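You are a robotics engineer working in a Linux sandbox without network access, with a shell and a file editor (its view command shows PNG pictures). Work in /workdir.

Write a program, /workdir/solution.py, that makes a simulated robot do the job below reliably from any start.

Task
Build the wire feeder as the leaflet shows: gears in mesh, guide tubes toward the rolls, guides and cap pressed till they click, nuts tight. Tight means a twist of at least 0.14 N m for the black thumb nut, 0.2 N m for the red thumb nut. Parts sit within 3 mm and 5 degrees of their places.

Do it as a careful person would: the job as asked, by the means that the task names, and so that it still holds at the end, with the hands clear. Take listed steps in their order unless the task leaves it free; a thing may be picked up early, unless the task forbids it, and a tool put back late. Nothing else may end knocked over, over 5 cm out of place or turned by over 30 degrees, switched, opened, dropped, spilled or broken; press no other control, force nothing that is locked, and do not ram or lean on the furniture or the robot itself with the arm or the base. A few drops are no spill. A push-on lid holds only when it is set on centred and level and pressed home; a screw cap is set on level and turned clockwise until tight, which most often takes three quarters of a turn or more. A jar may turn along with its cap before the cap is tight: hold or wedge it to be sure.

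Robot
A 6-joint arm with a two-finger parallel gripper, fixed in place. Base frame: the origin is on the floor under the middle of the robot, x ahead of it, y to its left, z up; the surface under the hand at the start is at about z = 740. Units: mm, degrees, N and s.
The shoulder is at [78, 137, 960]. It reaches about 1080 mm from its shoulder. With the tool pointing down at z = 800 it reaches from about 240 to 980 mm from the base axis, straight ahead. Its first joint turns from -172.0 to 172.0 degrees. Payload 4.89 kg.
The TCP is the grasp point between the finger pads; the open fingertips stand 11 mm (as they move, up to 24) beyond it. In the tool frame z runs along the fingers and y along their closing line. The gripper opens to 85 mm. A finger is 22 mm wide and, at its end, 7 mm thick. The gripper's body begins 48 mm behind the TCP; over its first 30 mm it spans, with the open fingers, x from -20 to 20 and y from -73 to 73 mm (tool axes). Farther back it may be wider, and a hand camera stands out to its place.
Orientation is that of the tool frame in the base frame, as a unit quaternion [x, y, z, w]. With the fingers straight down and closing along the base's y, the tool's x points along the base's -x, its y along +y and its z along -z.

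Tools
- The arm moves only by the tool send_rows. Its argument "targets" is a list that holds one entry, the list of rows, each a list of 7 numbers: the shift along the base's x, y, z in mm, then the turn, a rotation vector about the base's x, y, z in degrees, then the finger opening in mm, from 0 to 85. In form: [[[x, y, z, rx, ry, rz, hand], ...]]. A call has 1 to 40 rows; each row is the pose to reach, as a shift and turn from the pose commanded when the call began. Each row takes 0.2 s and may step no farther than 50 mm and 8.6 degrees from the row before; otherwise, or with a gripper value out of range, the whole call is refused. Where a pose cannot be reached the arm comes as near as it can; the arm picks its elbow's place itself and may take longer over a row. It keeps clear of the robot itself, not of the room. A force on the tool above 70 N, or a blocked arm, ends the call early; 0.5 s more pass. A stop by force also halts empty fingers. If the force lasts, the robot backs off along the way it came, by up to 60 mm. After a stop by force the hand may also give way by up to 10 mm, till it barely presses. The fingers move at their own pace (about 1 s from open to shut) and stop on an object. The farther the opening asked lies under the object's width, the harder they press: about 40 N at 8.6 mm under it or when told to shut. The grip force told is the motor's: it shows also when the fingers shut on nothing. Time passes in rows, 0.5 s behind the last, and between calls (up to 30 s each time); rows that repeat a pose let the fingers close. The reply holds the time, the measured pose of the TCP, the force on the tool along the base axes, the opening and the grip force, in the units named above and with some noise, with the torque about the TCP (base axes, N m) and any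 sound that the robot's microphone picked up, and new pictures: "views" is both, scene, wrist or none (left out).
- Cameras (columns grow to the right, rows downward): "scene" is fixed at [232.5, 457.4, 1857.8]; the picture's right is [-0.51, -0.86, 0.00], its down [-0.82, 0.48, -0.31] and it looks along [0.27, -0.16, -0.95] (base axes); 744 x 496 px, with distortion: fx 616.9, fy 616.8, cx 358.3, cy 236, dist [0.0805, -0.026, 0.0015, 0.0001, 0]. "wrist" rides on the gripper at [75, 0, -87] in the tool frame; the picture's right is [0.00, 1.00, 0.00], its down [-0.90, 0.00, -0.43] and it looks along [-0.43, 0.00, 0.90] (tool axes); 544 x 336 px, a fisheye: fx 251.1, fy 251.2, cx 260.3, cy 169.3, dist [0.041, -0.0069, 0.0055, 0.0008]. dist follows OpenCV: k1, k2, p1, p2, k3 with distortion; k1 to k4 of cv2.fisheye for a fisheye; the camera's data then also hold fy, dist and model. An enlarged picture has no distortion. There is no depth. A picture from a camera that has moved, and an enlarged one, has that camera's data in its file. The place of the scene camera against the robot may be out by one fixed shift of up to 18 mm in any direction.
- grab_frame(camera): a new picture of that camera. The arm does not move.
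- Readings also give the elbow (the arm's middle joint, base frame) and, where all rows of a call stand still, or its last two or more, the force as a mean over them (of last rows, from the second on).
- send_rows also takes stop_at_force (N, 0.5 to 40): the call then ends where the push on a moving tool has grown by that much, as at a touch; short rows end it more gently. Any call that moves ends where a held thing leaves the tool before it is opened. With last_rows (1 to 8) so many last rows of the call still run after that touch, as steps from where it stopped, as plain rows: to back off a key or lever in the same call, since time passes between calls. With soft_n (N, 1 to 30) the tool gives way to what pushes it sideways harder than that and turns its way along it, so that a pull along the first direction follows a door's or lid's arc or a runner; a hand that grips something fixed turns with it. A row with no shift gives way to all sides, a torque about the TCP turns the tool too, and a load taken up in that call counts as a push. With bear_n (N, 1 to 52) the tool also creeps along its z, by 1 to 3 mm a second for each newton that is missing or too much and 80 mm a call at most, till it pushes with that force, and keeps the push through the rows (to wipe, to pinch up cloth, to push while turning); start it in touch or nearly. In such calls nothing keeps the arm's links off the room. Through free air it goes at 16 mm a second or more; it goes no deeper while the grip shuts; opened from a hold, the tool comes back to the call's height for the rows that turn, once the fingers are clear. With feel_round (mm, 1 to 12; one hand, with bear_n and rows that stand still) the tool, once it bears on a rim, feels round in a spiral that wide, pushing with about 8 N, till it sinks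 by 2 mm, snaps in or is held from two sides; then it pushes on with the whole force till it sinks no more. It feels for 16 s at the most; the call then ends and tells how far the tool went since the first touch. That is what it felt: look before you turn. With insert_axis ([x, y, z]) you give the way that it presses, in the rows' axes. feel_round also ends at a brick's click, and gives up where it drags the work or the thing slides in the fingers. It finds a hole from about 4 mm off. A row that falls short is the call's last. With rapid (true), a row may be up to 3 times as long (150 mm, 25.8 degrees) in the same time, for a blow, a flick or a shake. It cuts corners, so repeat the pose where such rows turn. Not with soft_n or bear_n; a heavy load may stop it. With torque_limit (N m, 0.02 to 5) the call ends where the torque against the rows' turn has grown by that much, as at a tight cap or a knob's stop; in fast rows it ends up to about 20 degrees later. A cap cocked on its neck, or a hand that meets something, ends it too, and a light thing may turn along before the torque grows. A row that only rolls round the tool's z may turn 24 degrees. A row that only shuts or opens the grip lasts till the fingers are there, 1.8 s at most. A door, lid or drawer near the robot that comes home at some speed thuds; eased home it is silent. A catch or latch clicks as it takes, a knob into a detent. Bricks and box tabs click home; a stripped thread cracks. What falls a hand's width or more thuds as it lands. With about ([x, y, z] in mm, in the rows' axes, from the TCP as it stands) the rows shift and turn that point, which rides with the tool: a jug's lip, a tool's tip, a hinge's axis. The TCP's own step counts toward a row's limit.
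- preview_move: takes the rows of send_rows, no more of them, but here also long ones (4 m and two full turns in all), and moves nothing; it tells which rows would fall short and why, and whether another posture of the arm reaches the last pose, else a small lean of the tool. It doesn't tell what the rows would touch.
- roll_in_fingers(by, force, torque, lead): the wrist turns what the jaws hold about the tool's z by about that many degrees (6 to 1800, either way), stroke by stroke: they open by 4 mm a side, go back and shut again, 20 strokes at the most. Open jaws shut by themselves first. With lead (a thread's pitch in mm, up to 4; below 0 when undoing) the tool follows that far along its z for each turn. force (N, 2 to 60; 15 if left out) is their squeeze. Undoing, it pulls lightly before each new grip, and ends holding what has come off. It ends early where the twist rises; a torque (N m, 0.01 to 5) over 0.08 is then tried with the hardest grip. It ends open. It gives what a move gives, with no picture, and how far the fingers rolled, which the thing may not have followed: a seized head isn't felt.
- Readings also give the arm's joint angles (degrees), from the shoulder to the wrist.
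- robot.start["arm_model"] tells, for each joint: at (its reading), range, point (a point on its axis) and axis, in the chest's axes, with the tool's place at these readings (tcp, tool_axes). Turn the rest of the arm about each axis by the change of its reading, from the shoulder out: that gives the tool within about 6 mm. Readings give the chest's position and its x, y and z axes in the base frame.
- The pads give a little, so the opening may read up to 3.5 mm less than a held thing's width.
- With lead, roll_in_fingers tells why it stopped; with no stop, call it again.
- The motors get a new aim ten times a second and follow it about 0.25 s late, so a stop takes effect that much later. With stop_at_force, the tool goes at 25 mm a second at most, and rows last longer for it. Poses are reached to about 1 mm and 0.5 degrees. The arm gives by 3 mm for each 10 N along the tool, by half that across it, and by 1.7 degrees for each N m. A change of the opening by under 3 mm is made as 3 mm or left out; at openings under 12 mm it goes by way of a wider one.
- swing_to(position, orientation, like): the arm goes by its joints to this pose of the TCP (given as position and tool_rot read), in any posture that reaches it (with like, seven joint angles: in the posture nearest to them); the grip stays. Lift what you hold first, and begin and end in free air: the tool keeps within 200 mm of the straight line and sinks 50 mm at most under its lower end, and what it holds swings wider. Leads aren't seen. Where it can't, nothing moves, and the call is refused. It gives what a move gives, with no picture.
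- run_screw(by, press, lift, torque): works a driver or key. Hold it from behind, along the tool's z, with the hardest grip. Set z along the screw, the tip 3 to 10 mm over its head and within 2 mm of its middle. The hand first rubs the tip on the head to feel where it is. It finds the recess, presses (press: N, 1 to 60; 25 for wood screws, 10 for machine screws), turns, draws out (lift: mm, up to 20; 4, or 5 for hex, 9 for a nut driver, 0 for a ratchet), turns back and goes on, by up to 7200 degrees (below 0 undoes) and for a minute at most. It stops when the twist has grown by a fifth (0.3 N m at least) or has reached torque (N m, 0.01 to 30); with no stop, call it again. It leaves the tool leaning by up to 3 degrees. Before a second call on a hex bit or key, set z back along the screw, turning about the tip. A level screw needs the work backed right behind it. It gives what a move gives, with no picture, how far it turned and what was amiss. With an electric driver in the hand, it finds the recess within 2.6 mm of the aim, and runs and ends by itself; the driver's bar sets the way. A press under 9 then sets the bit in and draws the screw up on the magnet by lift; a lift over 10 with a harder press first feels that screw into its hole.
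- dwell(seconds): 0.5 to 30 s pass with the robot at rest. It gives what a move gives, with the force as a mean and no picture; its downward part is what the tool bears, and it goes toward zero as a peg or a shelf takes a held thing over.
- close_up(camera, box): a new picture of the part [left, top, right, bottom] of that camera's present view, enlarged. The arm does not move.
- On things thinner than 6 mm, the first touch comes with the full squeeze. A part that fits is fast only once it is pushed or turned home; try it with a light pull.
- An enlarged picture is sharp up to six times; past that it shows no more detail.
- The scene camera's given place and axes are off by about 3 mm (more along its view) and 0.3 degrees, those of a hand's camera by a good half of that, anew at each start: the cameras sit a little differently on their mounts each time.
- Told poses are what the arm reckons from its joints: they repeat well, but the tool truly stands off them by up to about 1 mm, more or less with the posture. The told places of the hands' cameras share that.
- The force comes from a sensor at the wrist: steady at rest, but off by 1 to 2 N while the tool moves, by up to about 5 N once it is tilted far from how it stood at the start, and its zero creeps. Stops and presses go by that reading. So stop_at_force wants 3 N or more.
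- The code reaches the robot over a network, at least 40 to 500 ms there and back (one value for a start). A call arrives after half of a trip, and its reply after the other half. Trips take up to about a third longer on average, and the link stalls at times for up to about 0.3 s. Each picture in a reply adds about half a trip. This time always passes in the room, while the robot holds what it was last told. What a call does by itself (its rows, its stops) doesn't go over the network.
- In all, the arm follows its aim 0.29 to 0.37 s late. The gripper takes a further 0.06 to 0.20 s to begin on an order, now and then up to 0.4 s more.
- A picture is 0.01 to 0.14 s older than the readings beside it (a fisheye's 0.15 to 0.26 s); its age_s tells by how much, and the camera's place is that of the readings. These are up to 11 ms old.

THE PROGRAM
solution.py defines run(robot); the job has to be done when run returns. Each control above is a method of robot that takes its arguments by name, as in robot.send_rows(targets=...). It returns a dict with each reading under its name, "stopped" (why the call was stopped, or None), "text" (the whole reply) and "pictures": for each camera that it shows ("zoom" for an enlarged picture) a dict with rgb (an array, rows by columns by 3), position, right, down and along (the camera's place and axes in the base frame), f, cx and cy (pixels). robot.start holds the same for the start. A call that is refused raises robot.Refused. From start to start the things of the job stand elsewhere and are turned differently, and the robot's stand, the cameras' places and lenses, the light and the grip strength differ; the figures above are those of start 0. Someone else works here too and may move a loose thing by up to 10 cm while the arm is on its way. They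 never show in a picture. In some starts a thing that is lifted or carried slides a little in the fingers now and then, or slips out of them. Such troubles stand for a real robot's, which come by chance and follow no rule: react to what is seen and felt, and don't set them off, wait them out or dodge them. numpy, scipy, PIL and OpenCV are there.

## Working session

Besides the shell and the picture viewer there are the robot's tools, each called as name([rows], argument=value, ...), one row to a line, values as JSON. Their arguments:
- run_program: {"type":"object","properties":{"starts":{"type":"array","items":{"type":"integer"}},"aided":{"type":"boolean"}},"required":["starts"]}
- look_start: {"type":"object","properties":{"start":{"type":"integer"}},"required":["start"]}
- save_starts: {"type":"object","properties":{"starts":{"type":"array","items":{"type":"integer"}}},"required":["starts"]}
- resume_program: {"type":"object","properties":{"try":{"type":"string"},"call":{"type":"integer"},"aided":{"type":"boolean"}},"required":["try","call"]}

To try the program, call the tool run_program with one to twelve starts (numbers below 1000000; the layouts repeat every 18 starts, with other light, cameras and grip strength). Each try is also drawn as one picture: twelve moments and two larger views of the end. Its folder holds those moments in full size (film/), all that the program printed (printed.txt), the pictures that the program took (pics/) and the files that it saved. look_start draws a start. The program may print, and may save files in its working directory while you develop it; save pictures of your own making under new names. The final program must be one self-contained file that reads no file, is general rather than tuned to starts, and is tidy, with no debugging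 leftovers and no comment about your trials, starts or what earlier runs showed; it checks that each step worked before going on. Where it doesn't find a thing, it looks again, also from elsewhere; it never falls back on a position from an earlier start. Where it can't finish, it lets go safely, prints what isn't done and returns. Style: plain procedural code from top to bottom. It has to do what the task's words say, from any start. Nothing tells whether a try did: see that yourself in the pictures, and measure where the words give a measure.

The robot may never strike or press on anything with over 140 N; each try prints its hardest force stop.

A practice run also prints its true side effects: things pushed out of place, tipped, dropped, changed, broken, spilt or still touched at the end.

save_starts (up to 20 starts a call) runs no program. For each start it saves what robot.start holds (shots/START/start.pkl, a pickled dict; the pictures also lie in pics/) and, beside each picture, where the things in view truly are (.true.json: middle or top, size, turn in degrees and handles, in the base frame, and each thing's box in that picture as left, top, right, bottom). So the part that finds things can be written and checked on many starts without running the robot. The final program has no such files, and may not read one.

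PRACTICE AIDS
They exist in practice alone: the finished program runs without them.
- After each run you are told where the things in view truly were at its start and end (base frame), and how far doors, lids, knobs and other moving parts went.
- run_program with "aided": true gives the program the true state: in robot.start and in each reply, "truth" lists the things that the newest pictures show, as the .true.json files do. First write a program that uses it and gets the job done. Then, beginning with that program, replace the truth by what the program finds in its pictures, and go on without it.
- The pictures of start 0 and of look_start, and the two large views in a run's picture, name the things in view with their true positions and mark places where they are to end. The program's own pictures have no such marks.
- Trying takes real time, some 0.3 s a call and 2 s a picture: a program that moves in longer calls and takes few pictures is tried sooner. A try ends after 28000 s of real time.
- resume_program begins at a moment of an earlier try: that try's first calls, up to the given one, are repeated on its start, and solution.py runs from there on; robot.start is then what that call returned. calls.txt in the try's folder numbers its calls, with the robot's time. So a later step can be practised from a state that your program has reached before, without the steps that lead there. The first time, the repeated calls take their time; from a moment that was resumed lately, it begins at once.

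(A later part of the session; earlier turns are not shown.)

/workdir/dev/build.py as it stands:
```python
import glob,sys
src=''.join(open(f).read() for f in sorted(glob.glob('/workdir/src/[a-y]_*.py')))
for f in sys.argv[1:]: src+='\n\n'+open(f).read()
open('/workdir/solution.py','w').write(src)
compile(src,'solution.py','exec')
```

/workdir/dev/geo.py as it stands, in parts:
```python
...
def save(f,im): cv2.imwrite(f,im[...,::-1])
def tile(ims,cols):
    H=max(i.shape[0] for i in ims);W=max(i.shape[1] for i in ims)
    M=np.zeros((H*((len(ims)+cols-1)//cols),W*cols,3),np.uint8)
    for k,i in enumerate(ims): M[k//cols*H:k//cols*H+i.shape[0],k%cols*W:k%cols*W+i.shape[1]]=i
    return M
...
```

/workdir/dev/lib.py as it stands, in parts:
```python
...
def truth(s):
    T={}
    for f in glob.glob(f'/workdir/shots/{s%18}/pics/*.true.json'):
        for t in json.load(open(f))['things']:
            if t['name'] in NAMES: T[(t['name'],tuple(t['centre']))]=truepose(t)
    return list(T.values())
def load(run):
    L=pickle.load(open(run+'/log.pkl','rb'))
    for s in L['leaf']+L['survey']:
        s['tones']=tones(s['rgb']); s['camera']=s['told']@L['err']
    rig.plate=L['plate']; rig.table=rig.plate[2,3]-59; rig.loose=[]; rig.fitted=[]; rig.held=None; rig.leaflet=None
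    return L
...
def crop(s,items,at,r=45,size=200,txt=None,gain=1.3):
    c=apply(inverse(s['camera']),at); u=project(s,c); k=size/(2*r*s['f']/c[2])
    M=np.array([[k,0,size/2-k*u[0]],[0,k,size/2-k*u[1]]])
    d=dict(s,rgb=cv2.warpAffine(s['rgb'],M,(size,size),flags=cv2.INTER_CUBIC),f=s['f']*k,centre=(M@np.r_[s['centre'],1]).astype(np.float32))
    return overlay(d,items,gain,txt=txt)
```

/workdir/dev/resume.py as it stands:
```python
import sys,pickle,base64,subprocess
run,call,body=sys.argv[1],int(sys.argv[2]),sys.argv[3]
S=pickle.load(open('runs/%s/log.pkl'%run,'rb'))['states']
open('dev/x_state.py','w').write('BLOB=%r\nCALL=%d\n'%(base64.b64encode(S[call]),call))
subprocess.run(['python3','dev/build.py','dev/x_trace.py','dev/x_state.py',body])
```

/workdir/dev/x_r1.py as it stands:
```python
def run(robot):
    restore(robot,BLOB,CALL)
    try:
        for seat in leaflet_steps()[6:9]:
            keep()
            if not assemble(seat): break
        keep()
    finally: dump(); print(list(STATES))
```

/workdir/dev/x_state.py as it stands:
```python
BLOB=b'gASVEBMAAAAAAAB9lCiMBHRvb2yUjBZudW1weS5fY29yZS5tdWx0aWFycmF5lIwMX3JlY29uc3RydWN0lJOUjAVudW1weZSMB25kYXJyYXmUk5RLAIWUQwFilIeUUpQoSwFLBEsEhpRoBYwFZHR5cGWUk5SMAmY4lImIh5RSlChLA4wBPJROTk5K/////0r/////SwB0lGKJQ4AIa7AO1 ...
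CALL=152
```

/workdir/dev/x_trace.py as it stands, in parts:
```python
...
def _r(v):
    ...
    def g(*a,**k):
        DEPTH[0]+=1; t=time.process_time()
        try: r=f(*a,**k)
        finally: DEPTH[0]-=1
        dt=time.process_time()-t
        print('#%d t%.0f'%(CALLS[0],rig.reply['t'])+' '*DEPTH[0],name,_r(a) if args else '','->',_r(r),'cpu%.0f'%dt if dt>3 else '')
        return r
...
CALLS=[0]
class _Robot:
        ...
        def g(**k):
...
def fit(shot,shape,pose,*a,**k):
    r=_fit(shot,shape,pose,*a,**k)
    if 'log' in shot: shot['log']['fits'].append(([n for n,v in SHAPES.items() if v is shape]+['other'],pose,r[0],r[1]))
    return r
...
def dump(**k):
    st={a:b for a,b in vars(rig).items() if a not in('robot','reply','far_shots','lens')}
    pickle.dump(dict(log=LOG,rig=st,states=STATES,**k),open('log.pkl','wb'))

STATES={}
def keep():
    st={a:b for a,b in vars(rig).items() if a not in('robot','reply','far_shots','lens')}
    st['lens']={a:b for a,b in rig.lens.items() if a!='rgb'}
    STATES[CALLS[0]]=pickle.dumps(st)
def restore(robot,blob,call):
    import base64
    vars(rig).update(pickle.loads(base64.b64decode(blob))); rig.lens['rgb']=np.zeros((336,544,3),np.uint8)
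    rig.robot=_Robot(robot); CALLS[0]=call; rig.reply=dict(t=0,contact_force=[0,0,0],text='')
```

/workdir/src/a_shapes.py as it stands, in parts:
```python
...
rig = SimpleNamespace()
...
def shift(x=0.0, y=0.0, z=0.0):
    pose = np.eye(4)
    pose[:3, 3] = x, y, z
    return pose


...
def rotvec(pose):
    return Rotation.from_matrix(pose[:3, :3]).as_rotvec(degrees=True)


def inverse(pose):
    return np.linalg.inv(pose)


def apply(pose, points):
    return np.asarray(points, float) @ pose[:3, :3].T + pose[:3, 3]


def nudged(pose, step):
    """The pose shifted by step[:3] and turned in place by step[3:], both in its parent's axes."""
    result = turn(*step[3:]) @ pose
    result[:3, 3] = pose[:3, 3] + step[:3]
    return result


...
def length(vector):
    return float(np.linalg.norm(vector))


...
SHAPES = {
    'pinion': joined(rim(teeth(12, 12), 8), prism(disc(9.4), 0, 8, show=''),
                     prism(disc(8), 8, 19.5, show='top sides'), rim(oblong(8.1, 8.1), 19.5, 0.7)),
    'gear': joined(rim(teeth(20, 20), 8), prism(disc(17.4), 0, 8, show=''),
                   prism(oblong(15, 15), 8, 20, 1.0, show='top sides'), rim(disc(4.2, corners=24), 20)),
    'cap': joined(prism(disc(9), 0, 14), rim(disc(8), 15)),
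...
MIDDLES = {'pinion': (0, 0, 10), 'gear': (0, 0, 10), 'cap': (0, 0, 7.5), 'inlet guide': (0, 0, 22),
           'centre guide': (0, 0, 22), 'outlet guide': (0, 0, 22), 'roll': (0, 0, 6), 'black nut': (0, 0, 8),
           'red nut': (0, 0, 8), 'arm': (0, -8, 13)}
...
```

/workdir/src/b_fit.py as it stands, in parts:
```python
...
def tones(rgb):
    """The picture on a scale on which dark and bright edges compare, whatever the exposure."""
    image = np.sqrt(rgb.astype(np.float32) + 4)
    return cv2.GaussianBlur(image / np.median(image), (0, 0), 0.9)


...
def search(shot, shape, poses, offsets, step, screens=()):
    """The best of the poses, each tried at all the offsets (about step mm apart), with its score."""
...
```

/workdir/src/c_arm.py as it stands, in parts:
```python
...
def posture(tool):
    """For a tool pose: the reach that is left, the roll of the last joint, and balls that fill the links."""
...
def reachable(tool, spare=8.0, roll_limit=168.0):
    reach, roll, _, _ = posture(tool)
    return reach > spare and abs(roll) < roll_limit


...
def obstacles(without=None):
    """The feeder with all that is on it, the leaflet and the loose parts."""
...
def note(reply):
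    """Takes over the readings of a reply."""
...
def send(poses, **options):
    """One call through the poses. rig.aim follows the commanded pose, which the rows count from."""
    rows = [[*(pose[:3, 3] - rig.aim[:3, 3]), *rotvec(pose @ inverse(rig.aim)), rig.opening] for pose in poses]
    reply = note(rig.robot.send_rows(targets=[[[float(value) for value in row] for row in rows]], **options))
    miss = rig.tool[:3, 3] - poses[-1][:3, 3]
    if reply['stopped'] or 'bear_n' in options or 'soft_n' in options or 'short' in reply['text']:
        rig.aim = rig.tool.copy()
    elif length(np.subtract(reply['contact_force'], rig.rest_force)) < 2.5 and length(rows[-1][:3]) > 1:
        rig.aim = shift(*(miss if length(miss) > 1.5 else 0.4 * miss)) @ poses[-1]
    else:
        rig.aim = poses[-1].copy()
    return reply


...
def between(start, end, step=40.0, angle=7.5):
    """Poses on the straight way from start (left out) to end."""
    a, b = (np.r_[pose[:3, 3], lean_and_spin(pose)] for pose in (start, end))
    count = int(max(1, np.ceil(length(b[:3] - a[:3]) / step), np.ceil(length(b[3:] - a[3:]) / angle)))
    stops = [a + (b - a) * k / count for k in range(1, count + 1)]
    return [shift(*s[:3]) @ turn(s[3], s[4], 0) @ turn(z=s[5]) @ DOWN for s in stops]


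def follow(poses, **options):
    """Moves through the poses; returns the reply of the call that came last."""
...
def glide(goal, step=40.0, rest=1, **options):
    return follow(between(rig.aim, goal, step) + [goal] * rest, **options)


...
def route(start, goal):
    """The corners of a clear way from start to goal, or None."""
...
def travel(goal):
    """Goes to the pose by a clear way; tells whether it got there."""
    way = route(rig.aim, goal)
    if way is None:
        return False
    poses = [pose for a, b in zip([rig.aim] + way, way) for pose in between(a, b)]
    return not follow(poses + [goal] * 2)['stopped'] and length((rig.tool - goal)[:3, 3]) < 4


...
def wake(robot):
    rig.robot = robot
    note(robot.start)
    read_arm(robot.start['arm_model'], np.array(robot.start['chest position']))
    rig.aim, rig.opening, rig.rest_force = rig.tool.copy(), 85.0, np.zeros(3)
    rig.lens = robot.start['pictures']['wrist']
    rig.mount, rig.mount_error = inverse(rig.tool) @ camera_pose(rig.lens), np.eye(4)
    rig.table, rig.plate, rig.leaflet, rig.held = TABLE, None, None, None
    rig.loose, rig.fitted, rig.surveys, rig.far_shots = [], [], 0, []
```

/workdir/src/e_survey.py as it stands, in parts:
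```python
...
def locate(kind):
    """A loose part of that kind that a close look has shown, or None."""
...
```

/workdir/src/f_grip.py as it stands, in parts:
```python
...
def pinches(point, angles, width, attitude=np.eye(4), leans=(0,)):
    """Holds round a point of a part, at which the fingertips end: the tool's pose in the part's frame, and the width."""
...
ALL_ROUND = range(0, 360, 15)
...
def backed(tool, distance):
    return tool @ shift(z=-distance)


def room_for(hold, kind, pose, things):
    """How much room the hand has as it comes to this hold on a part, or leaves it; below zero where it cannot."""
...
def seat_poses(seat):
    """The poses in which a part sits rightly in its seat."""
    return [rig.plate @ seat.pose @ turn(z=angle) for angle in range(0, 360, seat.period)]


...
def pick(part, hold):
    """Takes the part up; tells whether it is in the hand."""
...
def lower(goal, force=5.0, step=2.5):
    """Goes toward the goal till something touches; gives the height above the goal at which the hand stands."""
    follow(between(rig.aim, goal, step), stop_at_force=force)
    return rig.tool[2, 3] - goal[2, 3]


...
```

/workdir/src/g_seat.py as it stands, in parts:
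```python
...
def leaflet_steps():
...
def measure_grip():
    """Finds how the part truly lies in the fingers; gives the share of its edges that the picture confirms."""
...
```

View /workdir/pics/v.png

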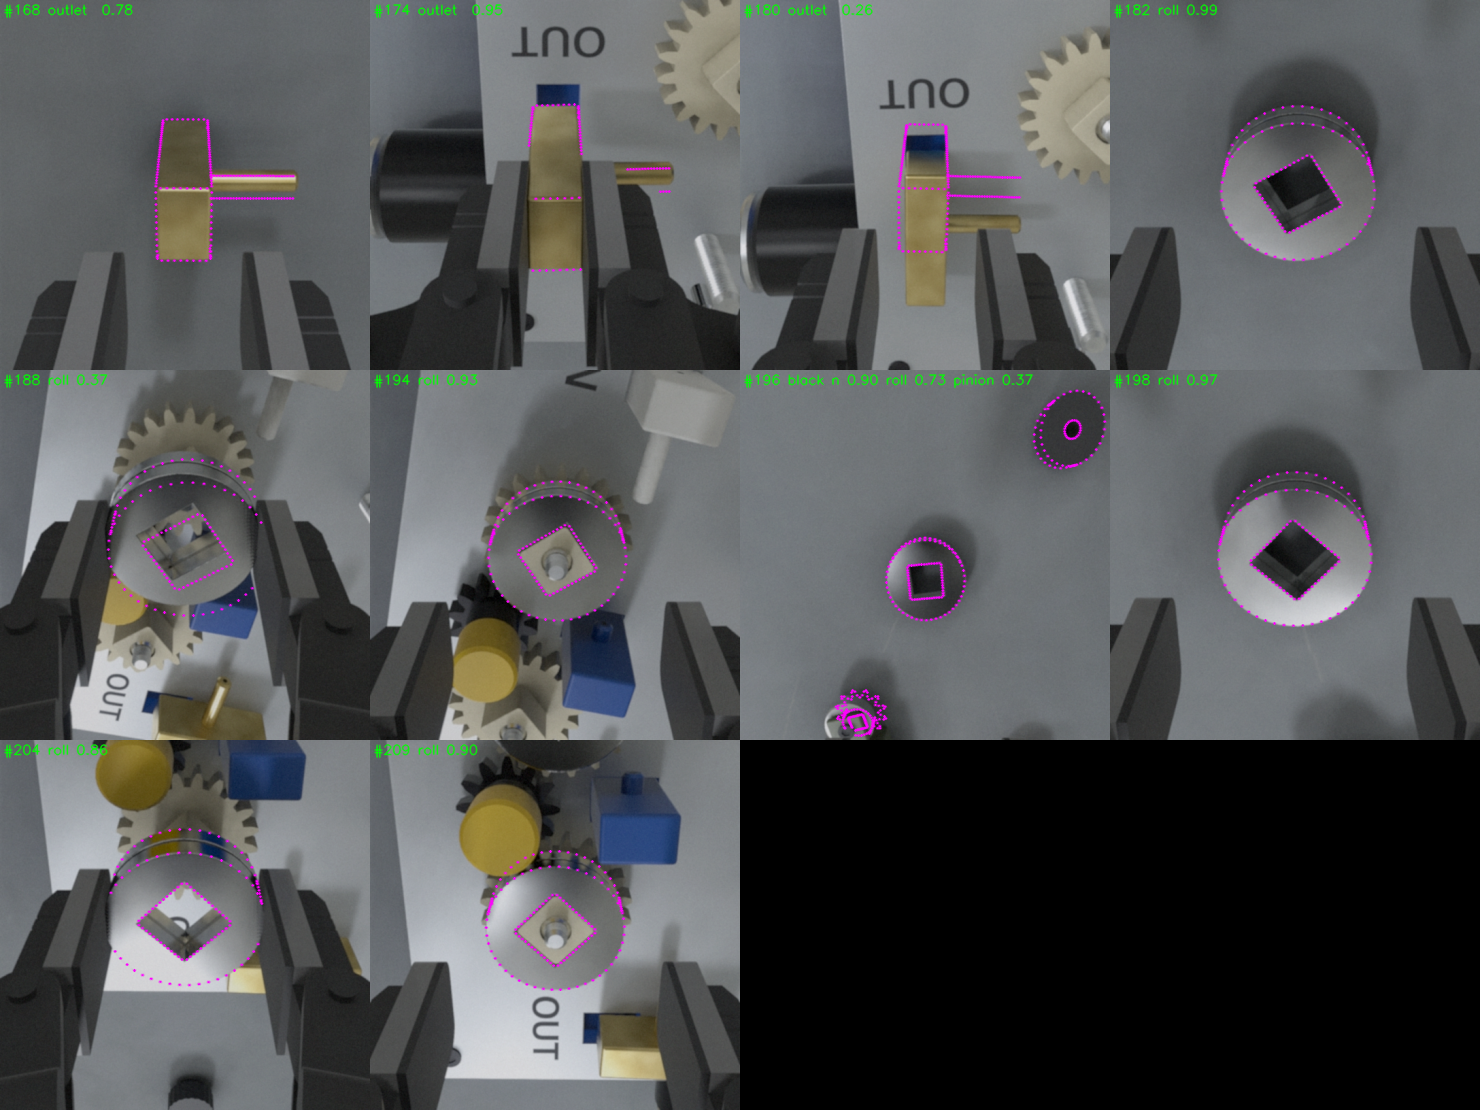

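```bash
cd /workdir && cat >> dev/lib.py <<'E'
def getshot(d):
    s=dict(d); s['rgb']=cv2.imdecode(d['jpg'],1); s['tones']=tones(s['rgb']); return s
def loadrun(run):
    L=pickle.load(open('/workdir/runs/'+run+'/log.pkl','rb')); vars(rig).update(L['rig']); return L
E
cat > dev/t5.py <<'E'
from lib import *
L=loadrun('012_start4'); ims=[];ims2=[]
TT=dict(truth(4))
for call,k in [(154,'outlet guide'),(156,'outlet guide'),(98,'inlet guide'),(126,'centre guide')]:
    d=[d for d in L['log'] if d['call']==call][0]; s=getshot(d)
    f=[f for f in d['fits'] if f[0][0]==k and f[2][2,2]<.5][-1]
    T=TT[k]; print(k,(inverse(T)@f[2])[:3,3],rotvec(inverse(T)@f[2]))
    ims.append(crop(s,[],apply(T,[5,0,22]),34,370)); ims2.append(crop(s,[(SHAPES[k],f[2])],apply(T,[5,0,22]),34,370))
save('pics/v.png',tile(ims+ims2,4))
E
python3 dev/t5.py
```

```text
outlet guide [ 0.47  0.46 48.1 ] [180.     0.     0.73]
outlet guide [ 0.69  0.46 46.18] [180.     0.     0.62]
inlet guide [ 0.65 -0.46 -0.31] [0.   0.11 0.  ]
centre guide [-0.29 -0.46  0.08] [0.   0.19 0.  ]
```

View /workdir/pics/v.png

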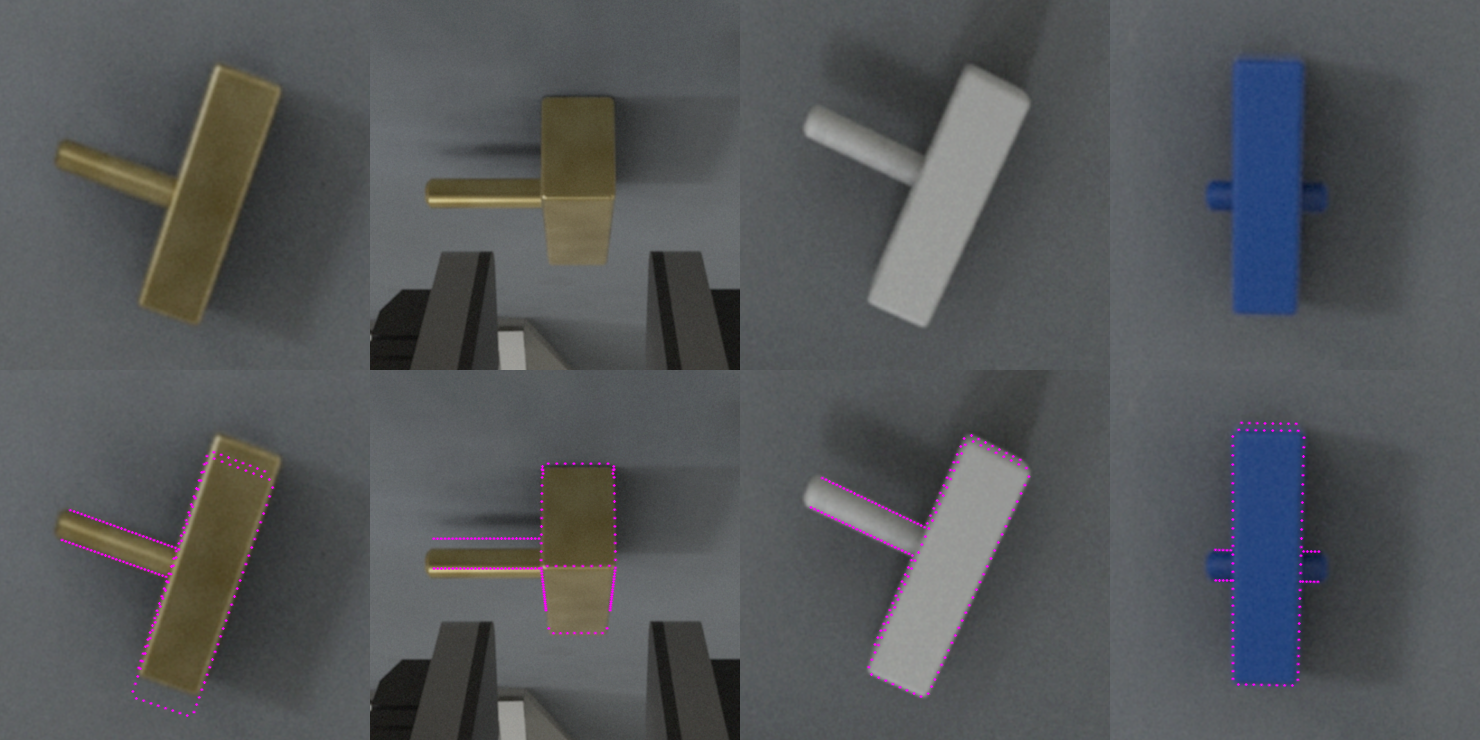

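```bash
cd /workdir && cat > dev/t6.py <<'E'
from lib import *
L=loadrun('015_start4')
for call in (188,204):
    d=[d for d in L['log'] if d['call']==call][0]; s=getshot(d); f=d['fits'][0]; k=f[0][0]; P0=f[1]; T=s['tool']
    poses=[T@nudged(inverse(T)@P0,np.array([0,0,0,0,a,0.])) for a in range(-12,13,3)]
    P,sc=search(s,SHAPES[k],poses,np.array([(x,y,z) for x in (0,) for y in(-1,0,1) for z in np.arange(-2,10,.7)])@T[:3,:3].T,.7)
    for spread in ([.3,1,5,1,5,3],[5,1,5,3,5,3]):
        Q,sh=fit(s,SHAPES[k],P,spread,axes=T,about=MIDDLES[k]); m=MIDDLES[k]
        print(call,round(sc,2),round(sh,2),apply(inverse(T)@Q,m)-apply(inverse(T)@P0,m),rotvec(inverse(T)@Q@inverse(inverse(T)@P0)))
E
python3 dev/t6.py
```

```text
188 0.49 0.88 [ 0.62 -1.04  4.05] [ 0.28 -1.35 -2.29]
188 0.49 0.96 [ 1.66 -1.05  2.73] [ 0.45 -0.06 -2.32]
204 0.47 0.84 [ 0.37 -0.36  0.41] [-0.33 -1.91  0.27]
204 0.47 0.86 [ 1.17 -0.43 -0.62] [ 0.04 -0.98  0.21]
```

```bash
cd /workdir && cat > dev/x_r3.py <<'E'
def run(robot):
    restore(robot,BLOB,CALL)
    try:
        seat=leaflet_steps()[9]
        part=locate(seat.kind)
        holds=pinches((0,0,10.5),ALL_ROUND,26)
        hold=min([h for h in holds if room_for(h,part.kind,part.pose,obstacles(part))>3],key=lambda h:abs(posture(part.pose@h.tool)[1]))
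        pick(part,hold); held=rig.held
        goal=min([g for g in seat_poses(seat) if reachable(g@hold.tool,8,160)],key=lambda g:posture(g@hold.tool)[1])
        above=shift(z=10)@goal
        travel(shift(z=8)@above@inverse(held.grip)); measure_grip(); glide(above@inverse(held.grip))
        def foot(): return _r(apply(inverse(rig.plate),(rig.tool@held.grip)[:3,3]))+' roll %.0f'%rig.reply['joint angles'][-1]
        lower(goal@inverse(held.grip),4,1.5); print(foot())
        keep()
        for k in range(6):
            send([nudged(rig.aim,np.array([0,0,0,0,0,-12.5*n])) for n in range(1,5)],bear_n=5,torque_limit=0.1); print(foot())
        keep()
        r=rig.robot.roll_in_fingers(by=90,force=15,torque=0.17,lead=1.0); note(r); print(foot()); print(r['text'])
    finally: dump(); print(list(STATES))
E
python3 dev/resume.py 015_start4 209 dev/x_r3.py
```

```text
(no output)
```

resume_program(try="015_start4", call=209)

```text
start 4: the program crashed; ended at 414 s after 1 calls; force stops 0; side effects: none; picture: runs/016_start4/film.png
truly, at the start (base frame, mm): black pinion middle [857.0, 245.0, 750.0], turned 176.0 degrees; cream gear middle [571.0, -84.0, 750.0], turned -52.0 degrees; steel feed roll middle [672.0, -393.0, 746.0], turned -56.0 degrees; green pressure arm middle [684.0, -496.0, 753.0], turned -140.0 degrees; cream gear middle [613.0, 340.0, 750.0], turned 33.0 degrees; steel feed roll middle [783.0, -302.0, 746.0], turned -149.0 degrees; green pressure arm middle [505.0, -186.0, 753.0], turned 169.0 degrees; black thumb nut middle [697.0, -313.0, 748.0], turned 71.0 degrees; red thumb nut middle [899.0, -288.0, 748.0], turned 143.0 degrees; black thumb nut middle [836.0, -364.0, 748.0], turned -131.0 degrees; red thumb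 nut middle [768.0, -464.0, 748.0], turned 178.0 degrees; white inlet guide middle [789.0, 130.0, 749.0], turned 165.0 degrees; blue centre guide middle [542.0, 103.0, 749.0], turned 101.0 degrees; brass outlet guide middle [738.0, 194.0, 749.0], turned 87.0 degrees; yellow shaft cap middle [577.0, -10.0, 747.0], turned 6.0 degrees; wire feeder body middle [725.0, -108.0, 783.0], turned -90.0 degrees
truly, at the end (base frame, mm): black pinion middle [680.0, -85.0, 810.0], turned 90.0 degrees; cream gear middle [693.0, -55.0, 810.0], turned -46.0 degrees; steel feed roll middle [693.0, -115.0, 814.0], turned -43.0 degrees; green pressure arm middle [684.0, -496.0, 753.0], turned -140.0 degrees; cream gear middle [693.0, -115.0, 810.0], turned -43.0 degrees; steel feed roll middle [693.0, -55.0, 814.0], turned -136.0 degrees; black thumb nut middle [697.0, -313.0, 748.0], turned 71.0 degrees; red thumb nut middle [899.0, -288.0, 748.0], turned 143.0 degrees; black thumb nut middle [836.0, -364.0, 748.0], turned -131.0 degrees; red thumb nut middle [768.0, -464.0, 748.0], turned 178.0 degrees; white inlet guide middle [712.0, -18.0, 812.0], turned -90.0 degrees; blue centre guide middle [712.0, -85.0, 812.0], turned -90.0 degrees; brass outlet guide middle [730.0, -153.0, 807.0], turned -92.0 degrees; yellow shaft cap middle [680.0, -85.0, 827.0], turned -9.0 degrees; wire feeder body middle [724.0, -108.0, 783.0], turned -90.0 degrees; leaflet middle [1017.0, -24.0, 873.0], turned -86.0 degrees
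#209 t0 locate (black nut) -> <kind=black nut pose=P(836.1 -364.2 739.5|0.0 0.0 0.0) share=0.93 close=True> 
#210 t414 pick  -> False 
[]
Traceback (most recent call last):
  File "solution.py", line 1301, in run
    travel(shift(z=8)@above@inverse(held.grip)); measure_grip(); glide(above@inverse(held.grip))
                                    ^^^^^^^^^
AttributeError: 'NoneType' object has no attribute 'grip'
```

```bash
cd /workdir && cat >> dev/x_trace.py <<'E'
_tr=travel
def travel(goal):
    a=rig.aim.copy(); c=CALLS[0]; r=_tr(goal)
    if not r: print('    TRAVEL FAILED',CALLS[0]-c,'calls; from',_r(a),'to',_r(goal),'at',_r(rig.tool),'reach %.0f roll %.0f'%posture(goal)[:2], rig.reply['text'].split('\n')[-1][:150])
    return r
E
python3 dev/resume.py 015_start4 209 dev/x_r3.py; sed -i 's/for seat in leaflet_steps/for seat in leaflet_steps/' dev/x_r1.py
```

```text
(no output)
```

resume_program(try="015_start4", call=209)

```text
start 4: the program crashed; ended at 414 s after 1 calls; force stops 0; side effects: none; picture: runs/017_start4/film.png
truly, at the start (base frame, mm): black pinion middle [857.0, 245.0, 750.0], turned 176.0 degrees; cream gear middle [571.0, -84.0, 750.0], turned -52.0 degrees; steel feed roll middle [672.0, -393.0, 746.0], turned -56.0 degrees; green pressure arm middle [684.0, -496.0, 753.0], turned -140.0 degrees; cream gear middle [613.0, 340.0, 750.0], turned 33.0 degrees; steel feed roll middle [783.0, -302.0, 746.0], turned -149.0 degrees; green pressure arm middle [505.0, -186.0, 753.0], turned 169.0 degrees; black thumb nut middle [697.0, -313.0, 748.0], turned 71.0 degrees; red thumb nut middle [899.0, -288.0, 748.0], turned 143.0 degrees; black thumb nut middle [836.0, -364.0, 748.0], turned -131.0 degrees; red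 thumb nut middle [768.0, -464.0, 748.0], turned 178.0 degrees; white inlet guide middle [789.0, 130.0, 749.0], turned 165.0 degrees; blue centre guide middle [542.0, 103.0, 749.0], turned 101.0 degrees; brass outlet guide middle [738.0, 194.0, 749.0], turned 87.0 degrees; yellow shaft cap middle [577.0, -10.0, 747.0], turned 6.0 degrees; wire feeder body middle [725.0, -108.0, 783.0], turned -90.0 degrees
truly, at the end (base frame, mm): black pinion middle [680.0, -85.0, 810.0], turned 90.0 degrees; cream gear middle [693.0, -55.0, 810.0], turned -46.0 degrees; steel feed roll middle [693.0, -115.0, 814.0], turned -43.0 degrees; green pressure arm middle [684.0, -496.0, 753.0], turned -140.0 degrees; cream gear middle [693.0, -115.0, 810.0], turned -43.0 degrees; steel feed roll middle [693.0, -55.0, 814.0], turned -136.0 degrees; black thumb nut middle [697.0, -313.0, 748.0], turned 71.0 degrees; red thumb nut middle [899.0, -288.0, 748.0], turned 143.0 degrees; black thumb nut middle [836.0, -364.0, 748.0], turned -131.0 degrees; red thumb nut middle [768.0, -464.0, 748.0], turned 178.0 degrees; white inlet guide middle [712.0, -18.0, 812.0], turned -90.0 degrees; blue centre guide middle [712.0, -85.0, 812.0], turned -90.0 degrees; brass outlet guide middle [730.0, -153.0, 807.0], turned -92.0 degrees; yellow shaft cap middle [680.0, -85.0, 827.0], turned -9.0 degrees; wire feeder body middle [724.0, -108.0, 783.0], turned -90.0 degrees; leaflet middle [1017.0, -24.0, 873.0], turned -86.0 degrees
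#209 t0 locate (black nut) -> <kind=black nut pose=P(836.1 -364.2 739.5|0.0 0.0 0.0) share=0.93 close=True> 
    TRAVEL FAILED 1 calls; from P(693.6 -117.1 871.5|-125.6 -127.8 -1.1) to P(836.1 -364.2 814.0|46.6 173.9 -0.0) at P(834.3 -365.2 823.9|45.8 173.6 0.9) reach 64 roll -4 chest axes: [[1.0, 0.0, 0.0], [0.0, 1.0, 0.0], [0.0, 0.0, 1.0]]
#210 t414 pick  -> False 
[]
Traceback (most recent call last):
  File "solution.py", line 1306, in run
    travel(shift(z=8)@above@inverse(held.grip)); measure_grip(); glide(above@inverse(held.grip))
                                    ^^^^^^^^^
AttributeError: 'NoneType' object has no attribute 'grip'
```

```bash
cd /workdir && cat > dev/x_r4.py <<'E'
def run(robot):
    restore(robot,BLOB,CALL)
    seat=leaflet_steps()[9]
    part=locate(seat.kind)
    holds=pinches((0,0,10.5),ALL_ROUND,26)
    hold=min([h for h in holds if room_for(h,part.kind,part.pose,obstacles(part))>3],key=lambda h:abs(posture(part.pose@h.tool)[1]))
    goal=backed(part.pose@hold.tool,40); rig.opening=35
    way=route(rig.aim,goal); poses=[p for a,b in zip([rig.aim]+way,way) for p in between(a,b)]
    print(len(poses),[_r(w) for w in way])
    r=follow(poses+[goal]*2); print(r['text'])
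    r=robot.dwell(seconds=1); print(r['position'])
E
python3 dev/resume.py 015_start4 209 dev/x_r4.py
```

```text
(no output)
```

resume_program(try="015_start4", call=209)

```text
start 4: the program ran to its end; ended at 416 s after 2 calls; force stops 0; side effects: none; picture: runs/018_start4/film.png
truly, at the start (base frame, mm): black pinion middle [857.0, 245.0, 750.0], turned 176.0 degrees; cream gear middle [571.0, -84.0, 750.0], turned -52.0 degrees; steel feed roll middle [672.0, -393.0, 746.0], turned -56.0 degrees; green pressure arm middle [684.0, -496.0, 753.0], turned -140.0 degrees; cream gear middle [613.0, 340.0, 750.0], turned 33.0 degrees; steel feed roll middle [783.0, -302.0, 746.0], turned -149.0 degrees; green pressure arm middle [505.0, -186.0, 753.0], turned 169.0 degrees; black thumb nut middle [697.0, -313.0, 748.0], turned 71.0 degrees; red thumb nut middle [899.0, -288.0, 748.0], turned 143.0 degrees; black thumb nut middle [836.0, -364.0, 748.0], turned -131.0 degrees; red thumb nut middle [768.0, -464.0, 748.0], turned 178.0 degrees; white inlet guide middle [789.0, 130.0, 749.0], turned 165.0 degrees; blue centre guide middle [542.0, 103.0, 749.0], turned 101.0 degrees; brass outlet guide middle [738.0, 194.0, 749.0], turned 87.0 degrees; yellow shaft cap middle [577.0, -10.0, 747.0], turned 6.0 degrees; wire feeder body middle [725.0, -108.0, 783.0], turned -90.0 degrees
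truly, at the end (base frame, mm): black pinion middle [680.0, -85.0, 810.0], turned 90.0 degrees; cream gear middle [693.0, -55.0, 810.0], turned -46.0 degrees; steel feed roll middle [693.0, -115.0, 814.0], turned -43.0 degrees; green pressure arm middle [684.0, -496.0, 753.0], turned -140.0 degrees; cream gear middle [693.0, -115.0, 810.0], turned -43.0 degrees; steel feed roll middle [693.0, -55.0, 814.0], turned -136.0 degrees; black thumb nut middle [697.0, -313.0, 748.0], turned 71.0 degrees; red thumb nut middle [899.0, -288.0, 748.0], turned 143.0 degrees; black thumb nut middle [836.0, -364.0, 748.0], turned -131.0 degrees; red thumb nut middle [768.0, -464.0, 748.0], turned 178.0 degrees; white inlet guide middle [712.0, -18.0, 812.0], turned -90.0 degrees; blue centre guide middle [712.0, -85.0, 812.0], turned -90.0 degrees; brass outlet guide middle [730.0, -153.0, 807.0], turned -92.0 degrees; yellow shaft cap middle [680.0, -85.0, 827.0], turned -9.0 degrees; wire feeder body middle [724.0, -108.0, 783.0], turned -90.0 degrees; leaflet middle [1017.0, -24.0, 873.0], turned -86.0 degrees
#209 t0 locate (black nut) -> <kind=black nut pose=P(836.1 -364.2 739.5|0.0 0.0 0.0) share=0.93 close=True> 
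11 ['P(693.6 -117.1 871.5|-125.6 -127.8 -1.1)', 'P(836.1 -364.2 869.5|46.6 173.9 -0.0)', 'P(836.1 -364.2 814.0|46.6 173.9 -0.0)']
t: 413.9
position: [834.3, -365.2, 823.9]
tool_rot: [0.255, 0.967, 0.005, 0.004]
contact_force: [-1.1, 0.2, -0.3]
mean force: [-0.69, -0.04, -0.58]
moment: [-0.05, -0.15, 0.01]
finger_gap: 35.3
grip_force: 0.0
joint angles: [-34.5, 59.7, 0.0, 46.4, 106.4, 89.2, -4.8]
elbow: [366.8, -202.0, 1174.1]
joints allow a turn about the tool's z of: [180.0, -170.0]
chest position: [0.0, 0.1, 959.9]
chest axes: [[1.0, 0.0, 0.0], [0.0, 1.0, 0.0], [0.0, 0.0, 1.0]]
[834.3, -365.2, 824.0]
```

```bash
cd /workdir && python3 -c "
import pickle
s=pickle.load(open('shots/4/start.pkl','rb')); print(s['arm_model']); print(s['text'][:900])"; ls runs/018_start4/film
```

```text
{'at': [-40.39, -13.65, 0.0, 114.84, 101.24, 90.02, -40.4], 'range': [[-170.0, 170.0], [-95.0, 112.0], [0.0, 0.0], [2.0, 164.0], [-66.0, 273.0], [-170.0, 170.0], [-175.0, 175.0]], 'point': [[60.0, 0.0, 0.0], [149.4, 105.1, 0.0], [149.4, 105.1, 0.0], [-11.9, 70.3, 413.0], [281.0, -178.8, 336.9], [363.3, -82.1, 336.9], [439.5, -147.0, 237.0]], 'axis': [[0.0, 0.0, 1.0], [0.648, 0.7617, 0.0], [0.0, 0.0, 0.0], [0.648, 0.7617, 0.0], [-0.648, -0.7617, 0.0], [-0.7617, 0.648, -0.0009], [0.0005, -0.0009, -1.0]], 'slides': [False, False, False, False, False, False, False], 'tcp': [439.6, -147.1, 95.0], 'tool_axes': [[-1.0, -0.0003, -0.0005], [-0.0003, 1.0, -0.0009], [0.0005, -0.0009, -1.0]]}
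t: 0.0
position: [439.7, -147.0, 1055.0]
tool_rot: [0.0, 1.0, 0.0, 0.0]
contact_force: [0.0, 0.0, 0.0]
moment: [0.0, 0.0, 0.0]
finger_gap: 85.2
grip_force: 0.0
joint angles: [-40.4, -13.7, 0.0, 114.8, 101.2, 90.0, -40.4]
elbow: [-12.1, 70.1, 1372.9]
chest position: [0.0, 0.1, 959.9]
chest axes: [[1.0, 0.0, 0.0], [0.0, 1.0, 0.0], [0.0, 0.0, 1.0]]
00_410s.png
01_410s.png
02_410s.png
03_410s.png
04_410s.png
05_410s.png
06_416s.png
07_416s.png
08_416s.png
09_416s.png
10_416s.png
11_416s.png
```

View /workdir/runs/018_start4/film.png

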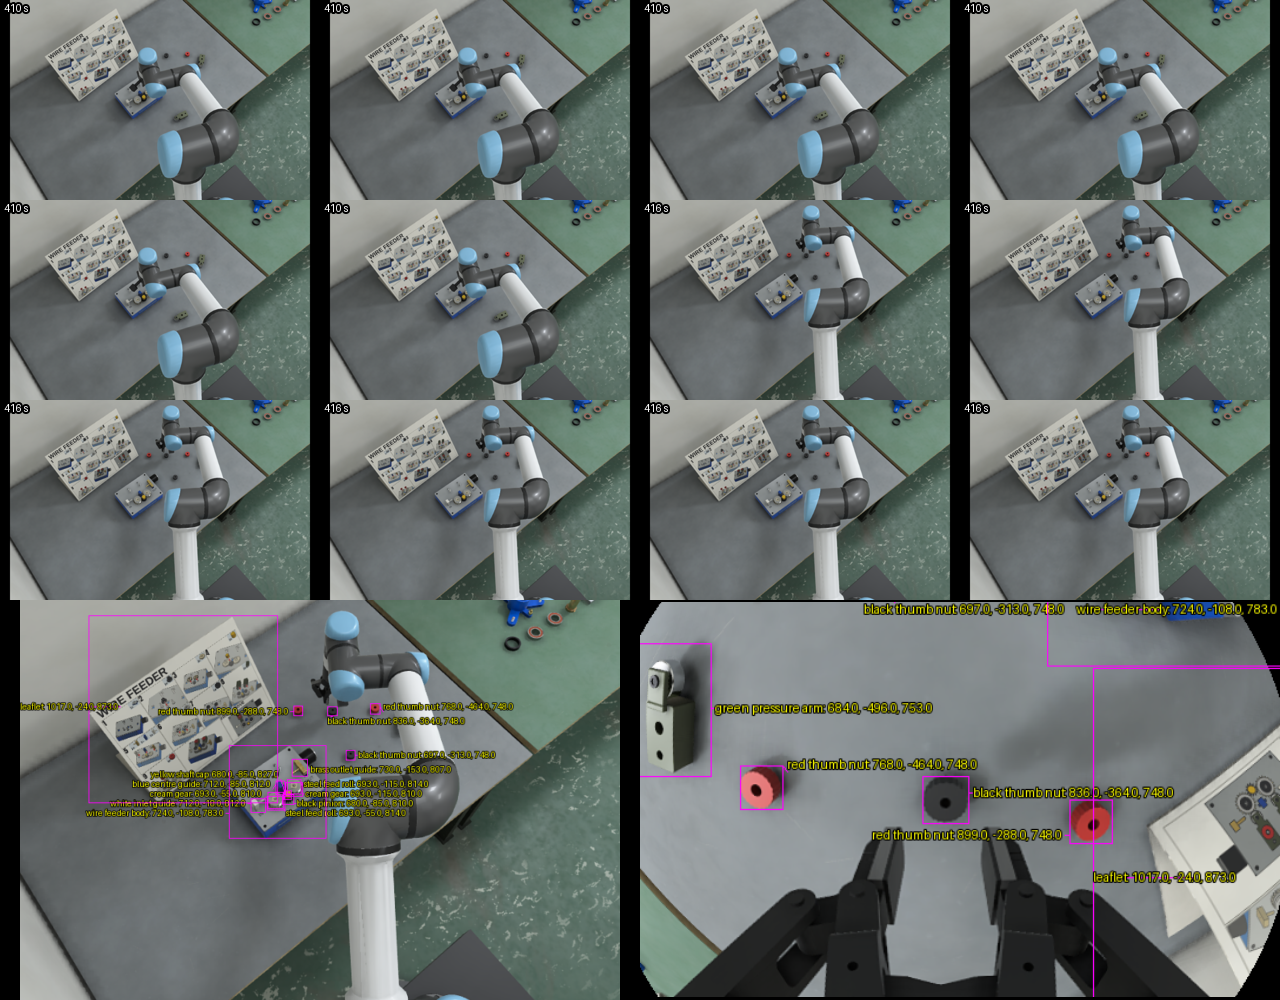

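```bash
cd /workdir && python3 - <<'E'
s=open('dev/x_trace.py').read()
s=s.replace("rig.reply=dict(t=0,contact_force=[0,0,0],text='')","note(robot.start); print('resume offset',_r(inverse(rig.aim)@rig.tool)); rig.aim=rig.tool.copy()")
open('dev/x_trace.py','w').write(s)
s=open('src/c_arm.py').read()
s=s.replace('''    if reply['stopped'] or 'bear_n' in options or 'soft_n' in options or 'short' in reply['text']:
        rig.aim = rig.tool.copy()
    elif length(np.subtract(reply['contact_force'], rig.rest_force)) < 2.5 and length(rows[-1][:3]) > 1:
        rig.aim = shift(*(miss if length(miss) > 1.5 else 0.4 * miss)) @ poses[-1]
''','''    astray = length(miss) > 2 or length(rotvec(rig.tool @ inverse(poses[-1]))) > 1
    if reply['stopped'] or 'bear_n' in options or astray:
        rig.aim = rig.tool.copy()
    elif length(reply['contact_force']) < 2.5 and length(rows[-1][:3]) > 1:
        rig.aim = shift(*0.4 * miss) @ poses[-1]
''')
s=s.replace("rig.aim, rig.opening, rig.rest_force = rig.tool.copy(), 85.0, np.zeros(3)","rig.aim, rig.opening = rig.tool.copy(), 85.0")
s=s.replace('''    return not follow(poses + [goal] * 2)['stopped'] and length((rig.tool - goal)[:3, 3]) < 4
''','''    if not follow(poses + [goal] * 2)['stopped'] and 2 < length((rig.tool - goal)[:3, 3]) < 20:
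        glide(goal, stop_at_force=8)
    return not rig.reply['stopped'] and length((rig.tool - goal)[:3, 3]) < 4
''')
open('src/c_arm.py','w').write(s)
E
python3 dev/resume.py 015_start4 209 dev/x_r3.py
```

```text
(no output)
```

resume_program(try="015_start4", call=209)

```text
start 4: the program ran to its end; ended at 463 s after 18 calls; force stops 0; side effects: none; picture: runs/019_start4/film.png
truly, at the start (base frame, mm): black pinion middle [857.0, 245.0, 750.0], turned 176.0 degrees; cream gear middle [571.0, -84.0, 750.0], turned -52.0 degrees; steel feed roll middle [672.0, -393.0, 746.0], turned -56.0 degrees; green pressure arm middle [684.0, -496.0, 753.0], turned -140.0 degrees; cream gear middle [613.0, 340.0, 750.0], turned 33.0 degrees; steel feed roll middle [783.0, -302.0, 746.0], turned -149.0 degrees; green pressure arm middle [505.0, -186.0, 753.0], turned 169.0 degrees; black thumb nut middle [697.0, -313.0, 748.0], turned 71.0 degrees; red thumb nut middle [899.0, -288.0, 748.0], turned 143.0 degrees; black thumb nut middle [836.0, -364.0, 748.0], turned -131.0 degrees; red thumb nut middle [768.0, -464.0, 748.0], turned 178.0 degrees; white inlet guide middle [789.0, 130.0, 749.0], turned 165.0 degrees; blue centre guide middle [542.0, 103.0, 749.0], turned 101.0 degrees; brass outlet guide middle [738.0, 194.0, 749.0], turned 87.0 degrees; yellow shaft cap middle [577.0, -10.0, 747.0], turned 6.0 degrees; wire feeder body middle [725.0, -108.0, 783.0], turned -90.0 degrees
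truly, at the end (base frame, mm): black pinion middle [680.0, -85.0, 810.0], turned 90.0 degrees; cream gear middle [693.0, -55.0, 810.0], turned -46.0 degrees; steel feed roll middle [693.0, -115.0, 814.0], turned -43.0 degrees; green pressure arm middle [684.0, -496.0, 753.0], turned -140.0 degrees; cream gear middle [693.0, -115.0, 810.0], turned -43.0 degrees; steel feed roll middle [692.0, -55.0, 814.0], turned -136.0 degrees; green pressure arm middle [505.0, -186.0, 753.0], turned 169.0 degrees; red thumb nut middle [899.0, -288.0, 748.0], turned 143.0 degrees; black thumb nut middle [693.0, -55.0, 833.0], turned 3.0 degrees; red thumb nut middle [768.0, -464.0, 748.0], turned 178.0 degrees; white inlet guide middle [711.0, -18.0, 812.0], turned -90.0 degrees; blue centre guide middle [712.0, -85.0, 812.0], turned -90.0 degrees; brass outlet guide middle [730.0, -152.0, 807.0], turned -92.0 degrees; yellow shaft cap middle [680.0, -85.0, 827.0], turned -9.0 degrees; wire feeder body middle [724.0, -108.0, 783.0], turned -90.0 degrees; leaflet middle [1017.0, -24.0, 873.0], turned -86.0 degrees
resume offset P(-0.7 -2.2 -10.2|-0.8 -0.4 -0.2)
#209 t410 locate (black nut) -> <kind=black nut pose=P(836.1 -364.2 739.5|0.0 0.0 0.0) share=0.93 close=True> 
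#215 t420 pick  -> True 
    grip change [2.1 -0.2 0.0] [0.0 -0.3 -0.0] share 0.73 gap 25.7
   #220 send_rows {'stop_at_force': 4} [-31.3 -31.9 63.9] F [-1.0, 0.1, 0.7] M [0.0, -0.15, 0.04] gap 25.7 | stopped in row 4: force
#220 t431 lower  -> 7.81 
[-30.2 -30.2 29.3] roll -152
   #221 send_rows {'bear_n': 5, 'torque_limit': 0.1} [-31.6 -31.0 63.6] F [2.9, 1.6, 3.8] M [0.0, -0.17, 0.04] gap 25.7 | 
[-29.6 -30.6 29.0] roll -102
   #222 send_rows {'bear_n': 5, 'torque_limit': 0.1} [-31.3 -30.4 63.4] F [6.9, 3.0, 5.8] M [0.02, -0.13, 0.03] gap 25.7 | 
[-29.7 -31.5 28.8] roll -52
   #223 send_rows {'bear_n': 5, 'torque_limit': 0.1} [-30.1 -30.3 63.3] F [5.0, -1.1, 3.1] M [-0.12, -0.25, 0.02] gap 25.7 | 
[-30.0 -32.0 28.7] roll -2
   #224 send_rows {'bear_n': 5, 'torque_limit': 0.1} [-29.7 -30.8 63.1] F [5.6, -5.1, 3.2] M [-0.11, -0.19, 0.03] gap 25.7 | 
[-31.0 -31.8 28.5] roll 48
   #225 send_rows {'bear_n': 5, 'torque_limit': 0.1} [-29.6 -31.5 63.0] F [0.0, -5.5, 3.4] M [-0.14, -0.27, 0.02] gap 25.7 | 
[-31.2 -31.1 28.4] roll 98
   #226 send_rows {'bear_n': 5, 'torque_limit': 0.1} [-30.4 -32.2 62.9] F [-2.5, -3.2, 4.4] M [-0.01, -0.2, 0.01] gap 25.7 | 
[-31.1 -30.5 28.3] roll 148
   #227 roll_in_fingers {'by': 90, 'force': 15, 'torque': 0.17, 'lead': 1.0} [-30.6 -31.4 63.2] F [-1.0, 0.8, -0.4] M [-0.14, -0.15, 0.0] gap 38.8 | mean force: [-1.02, 0.45, -0.34] / fingers rolled: 90.0 / strokes: 2
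[-31.7 -30.2 28.6] roll 118
t: 462.7
position: [692.6, -55.0, 861.7]
tool_rot: [0.923, 0.384, 0.005, 0.005]
contact_force: [-1.0, 0.8, -0.4]
mean force: [-1.02, 0.45, -0.34]
moment: [-0.14, -0.15, 0.0]
finger_gap: 38.8
grip_force: 0.2
joint angles: [-17.1, 28.3, 0.0, 98.1, 127.2, 90.1, 117.7]
elbow: [254.0, -53.0, 1333.8]
chest position: [0.0, 0.1, 959.9]
chest axes: [[1.0, 0.0, 0.0], [0.0, 1.0, 0.0], [0.0, 0.0, 1.0]]
fingers rolled: 90.0
strokes: 2
[220, 226]
```

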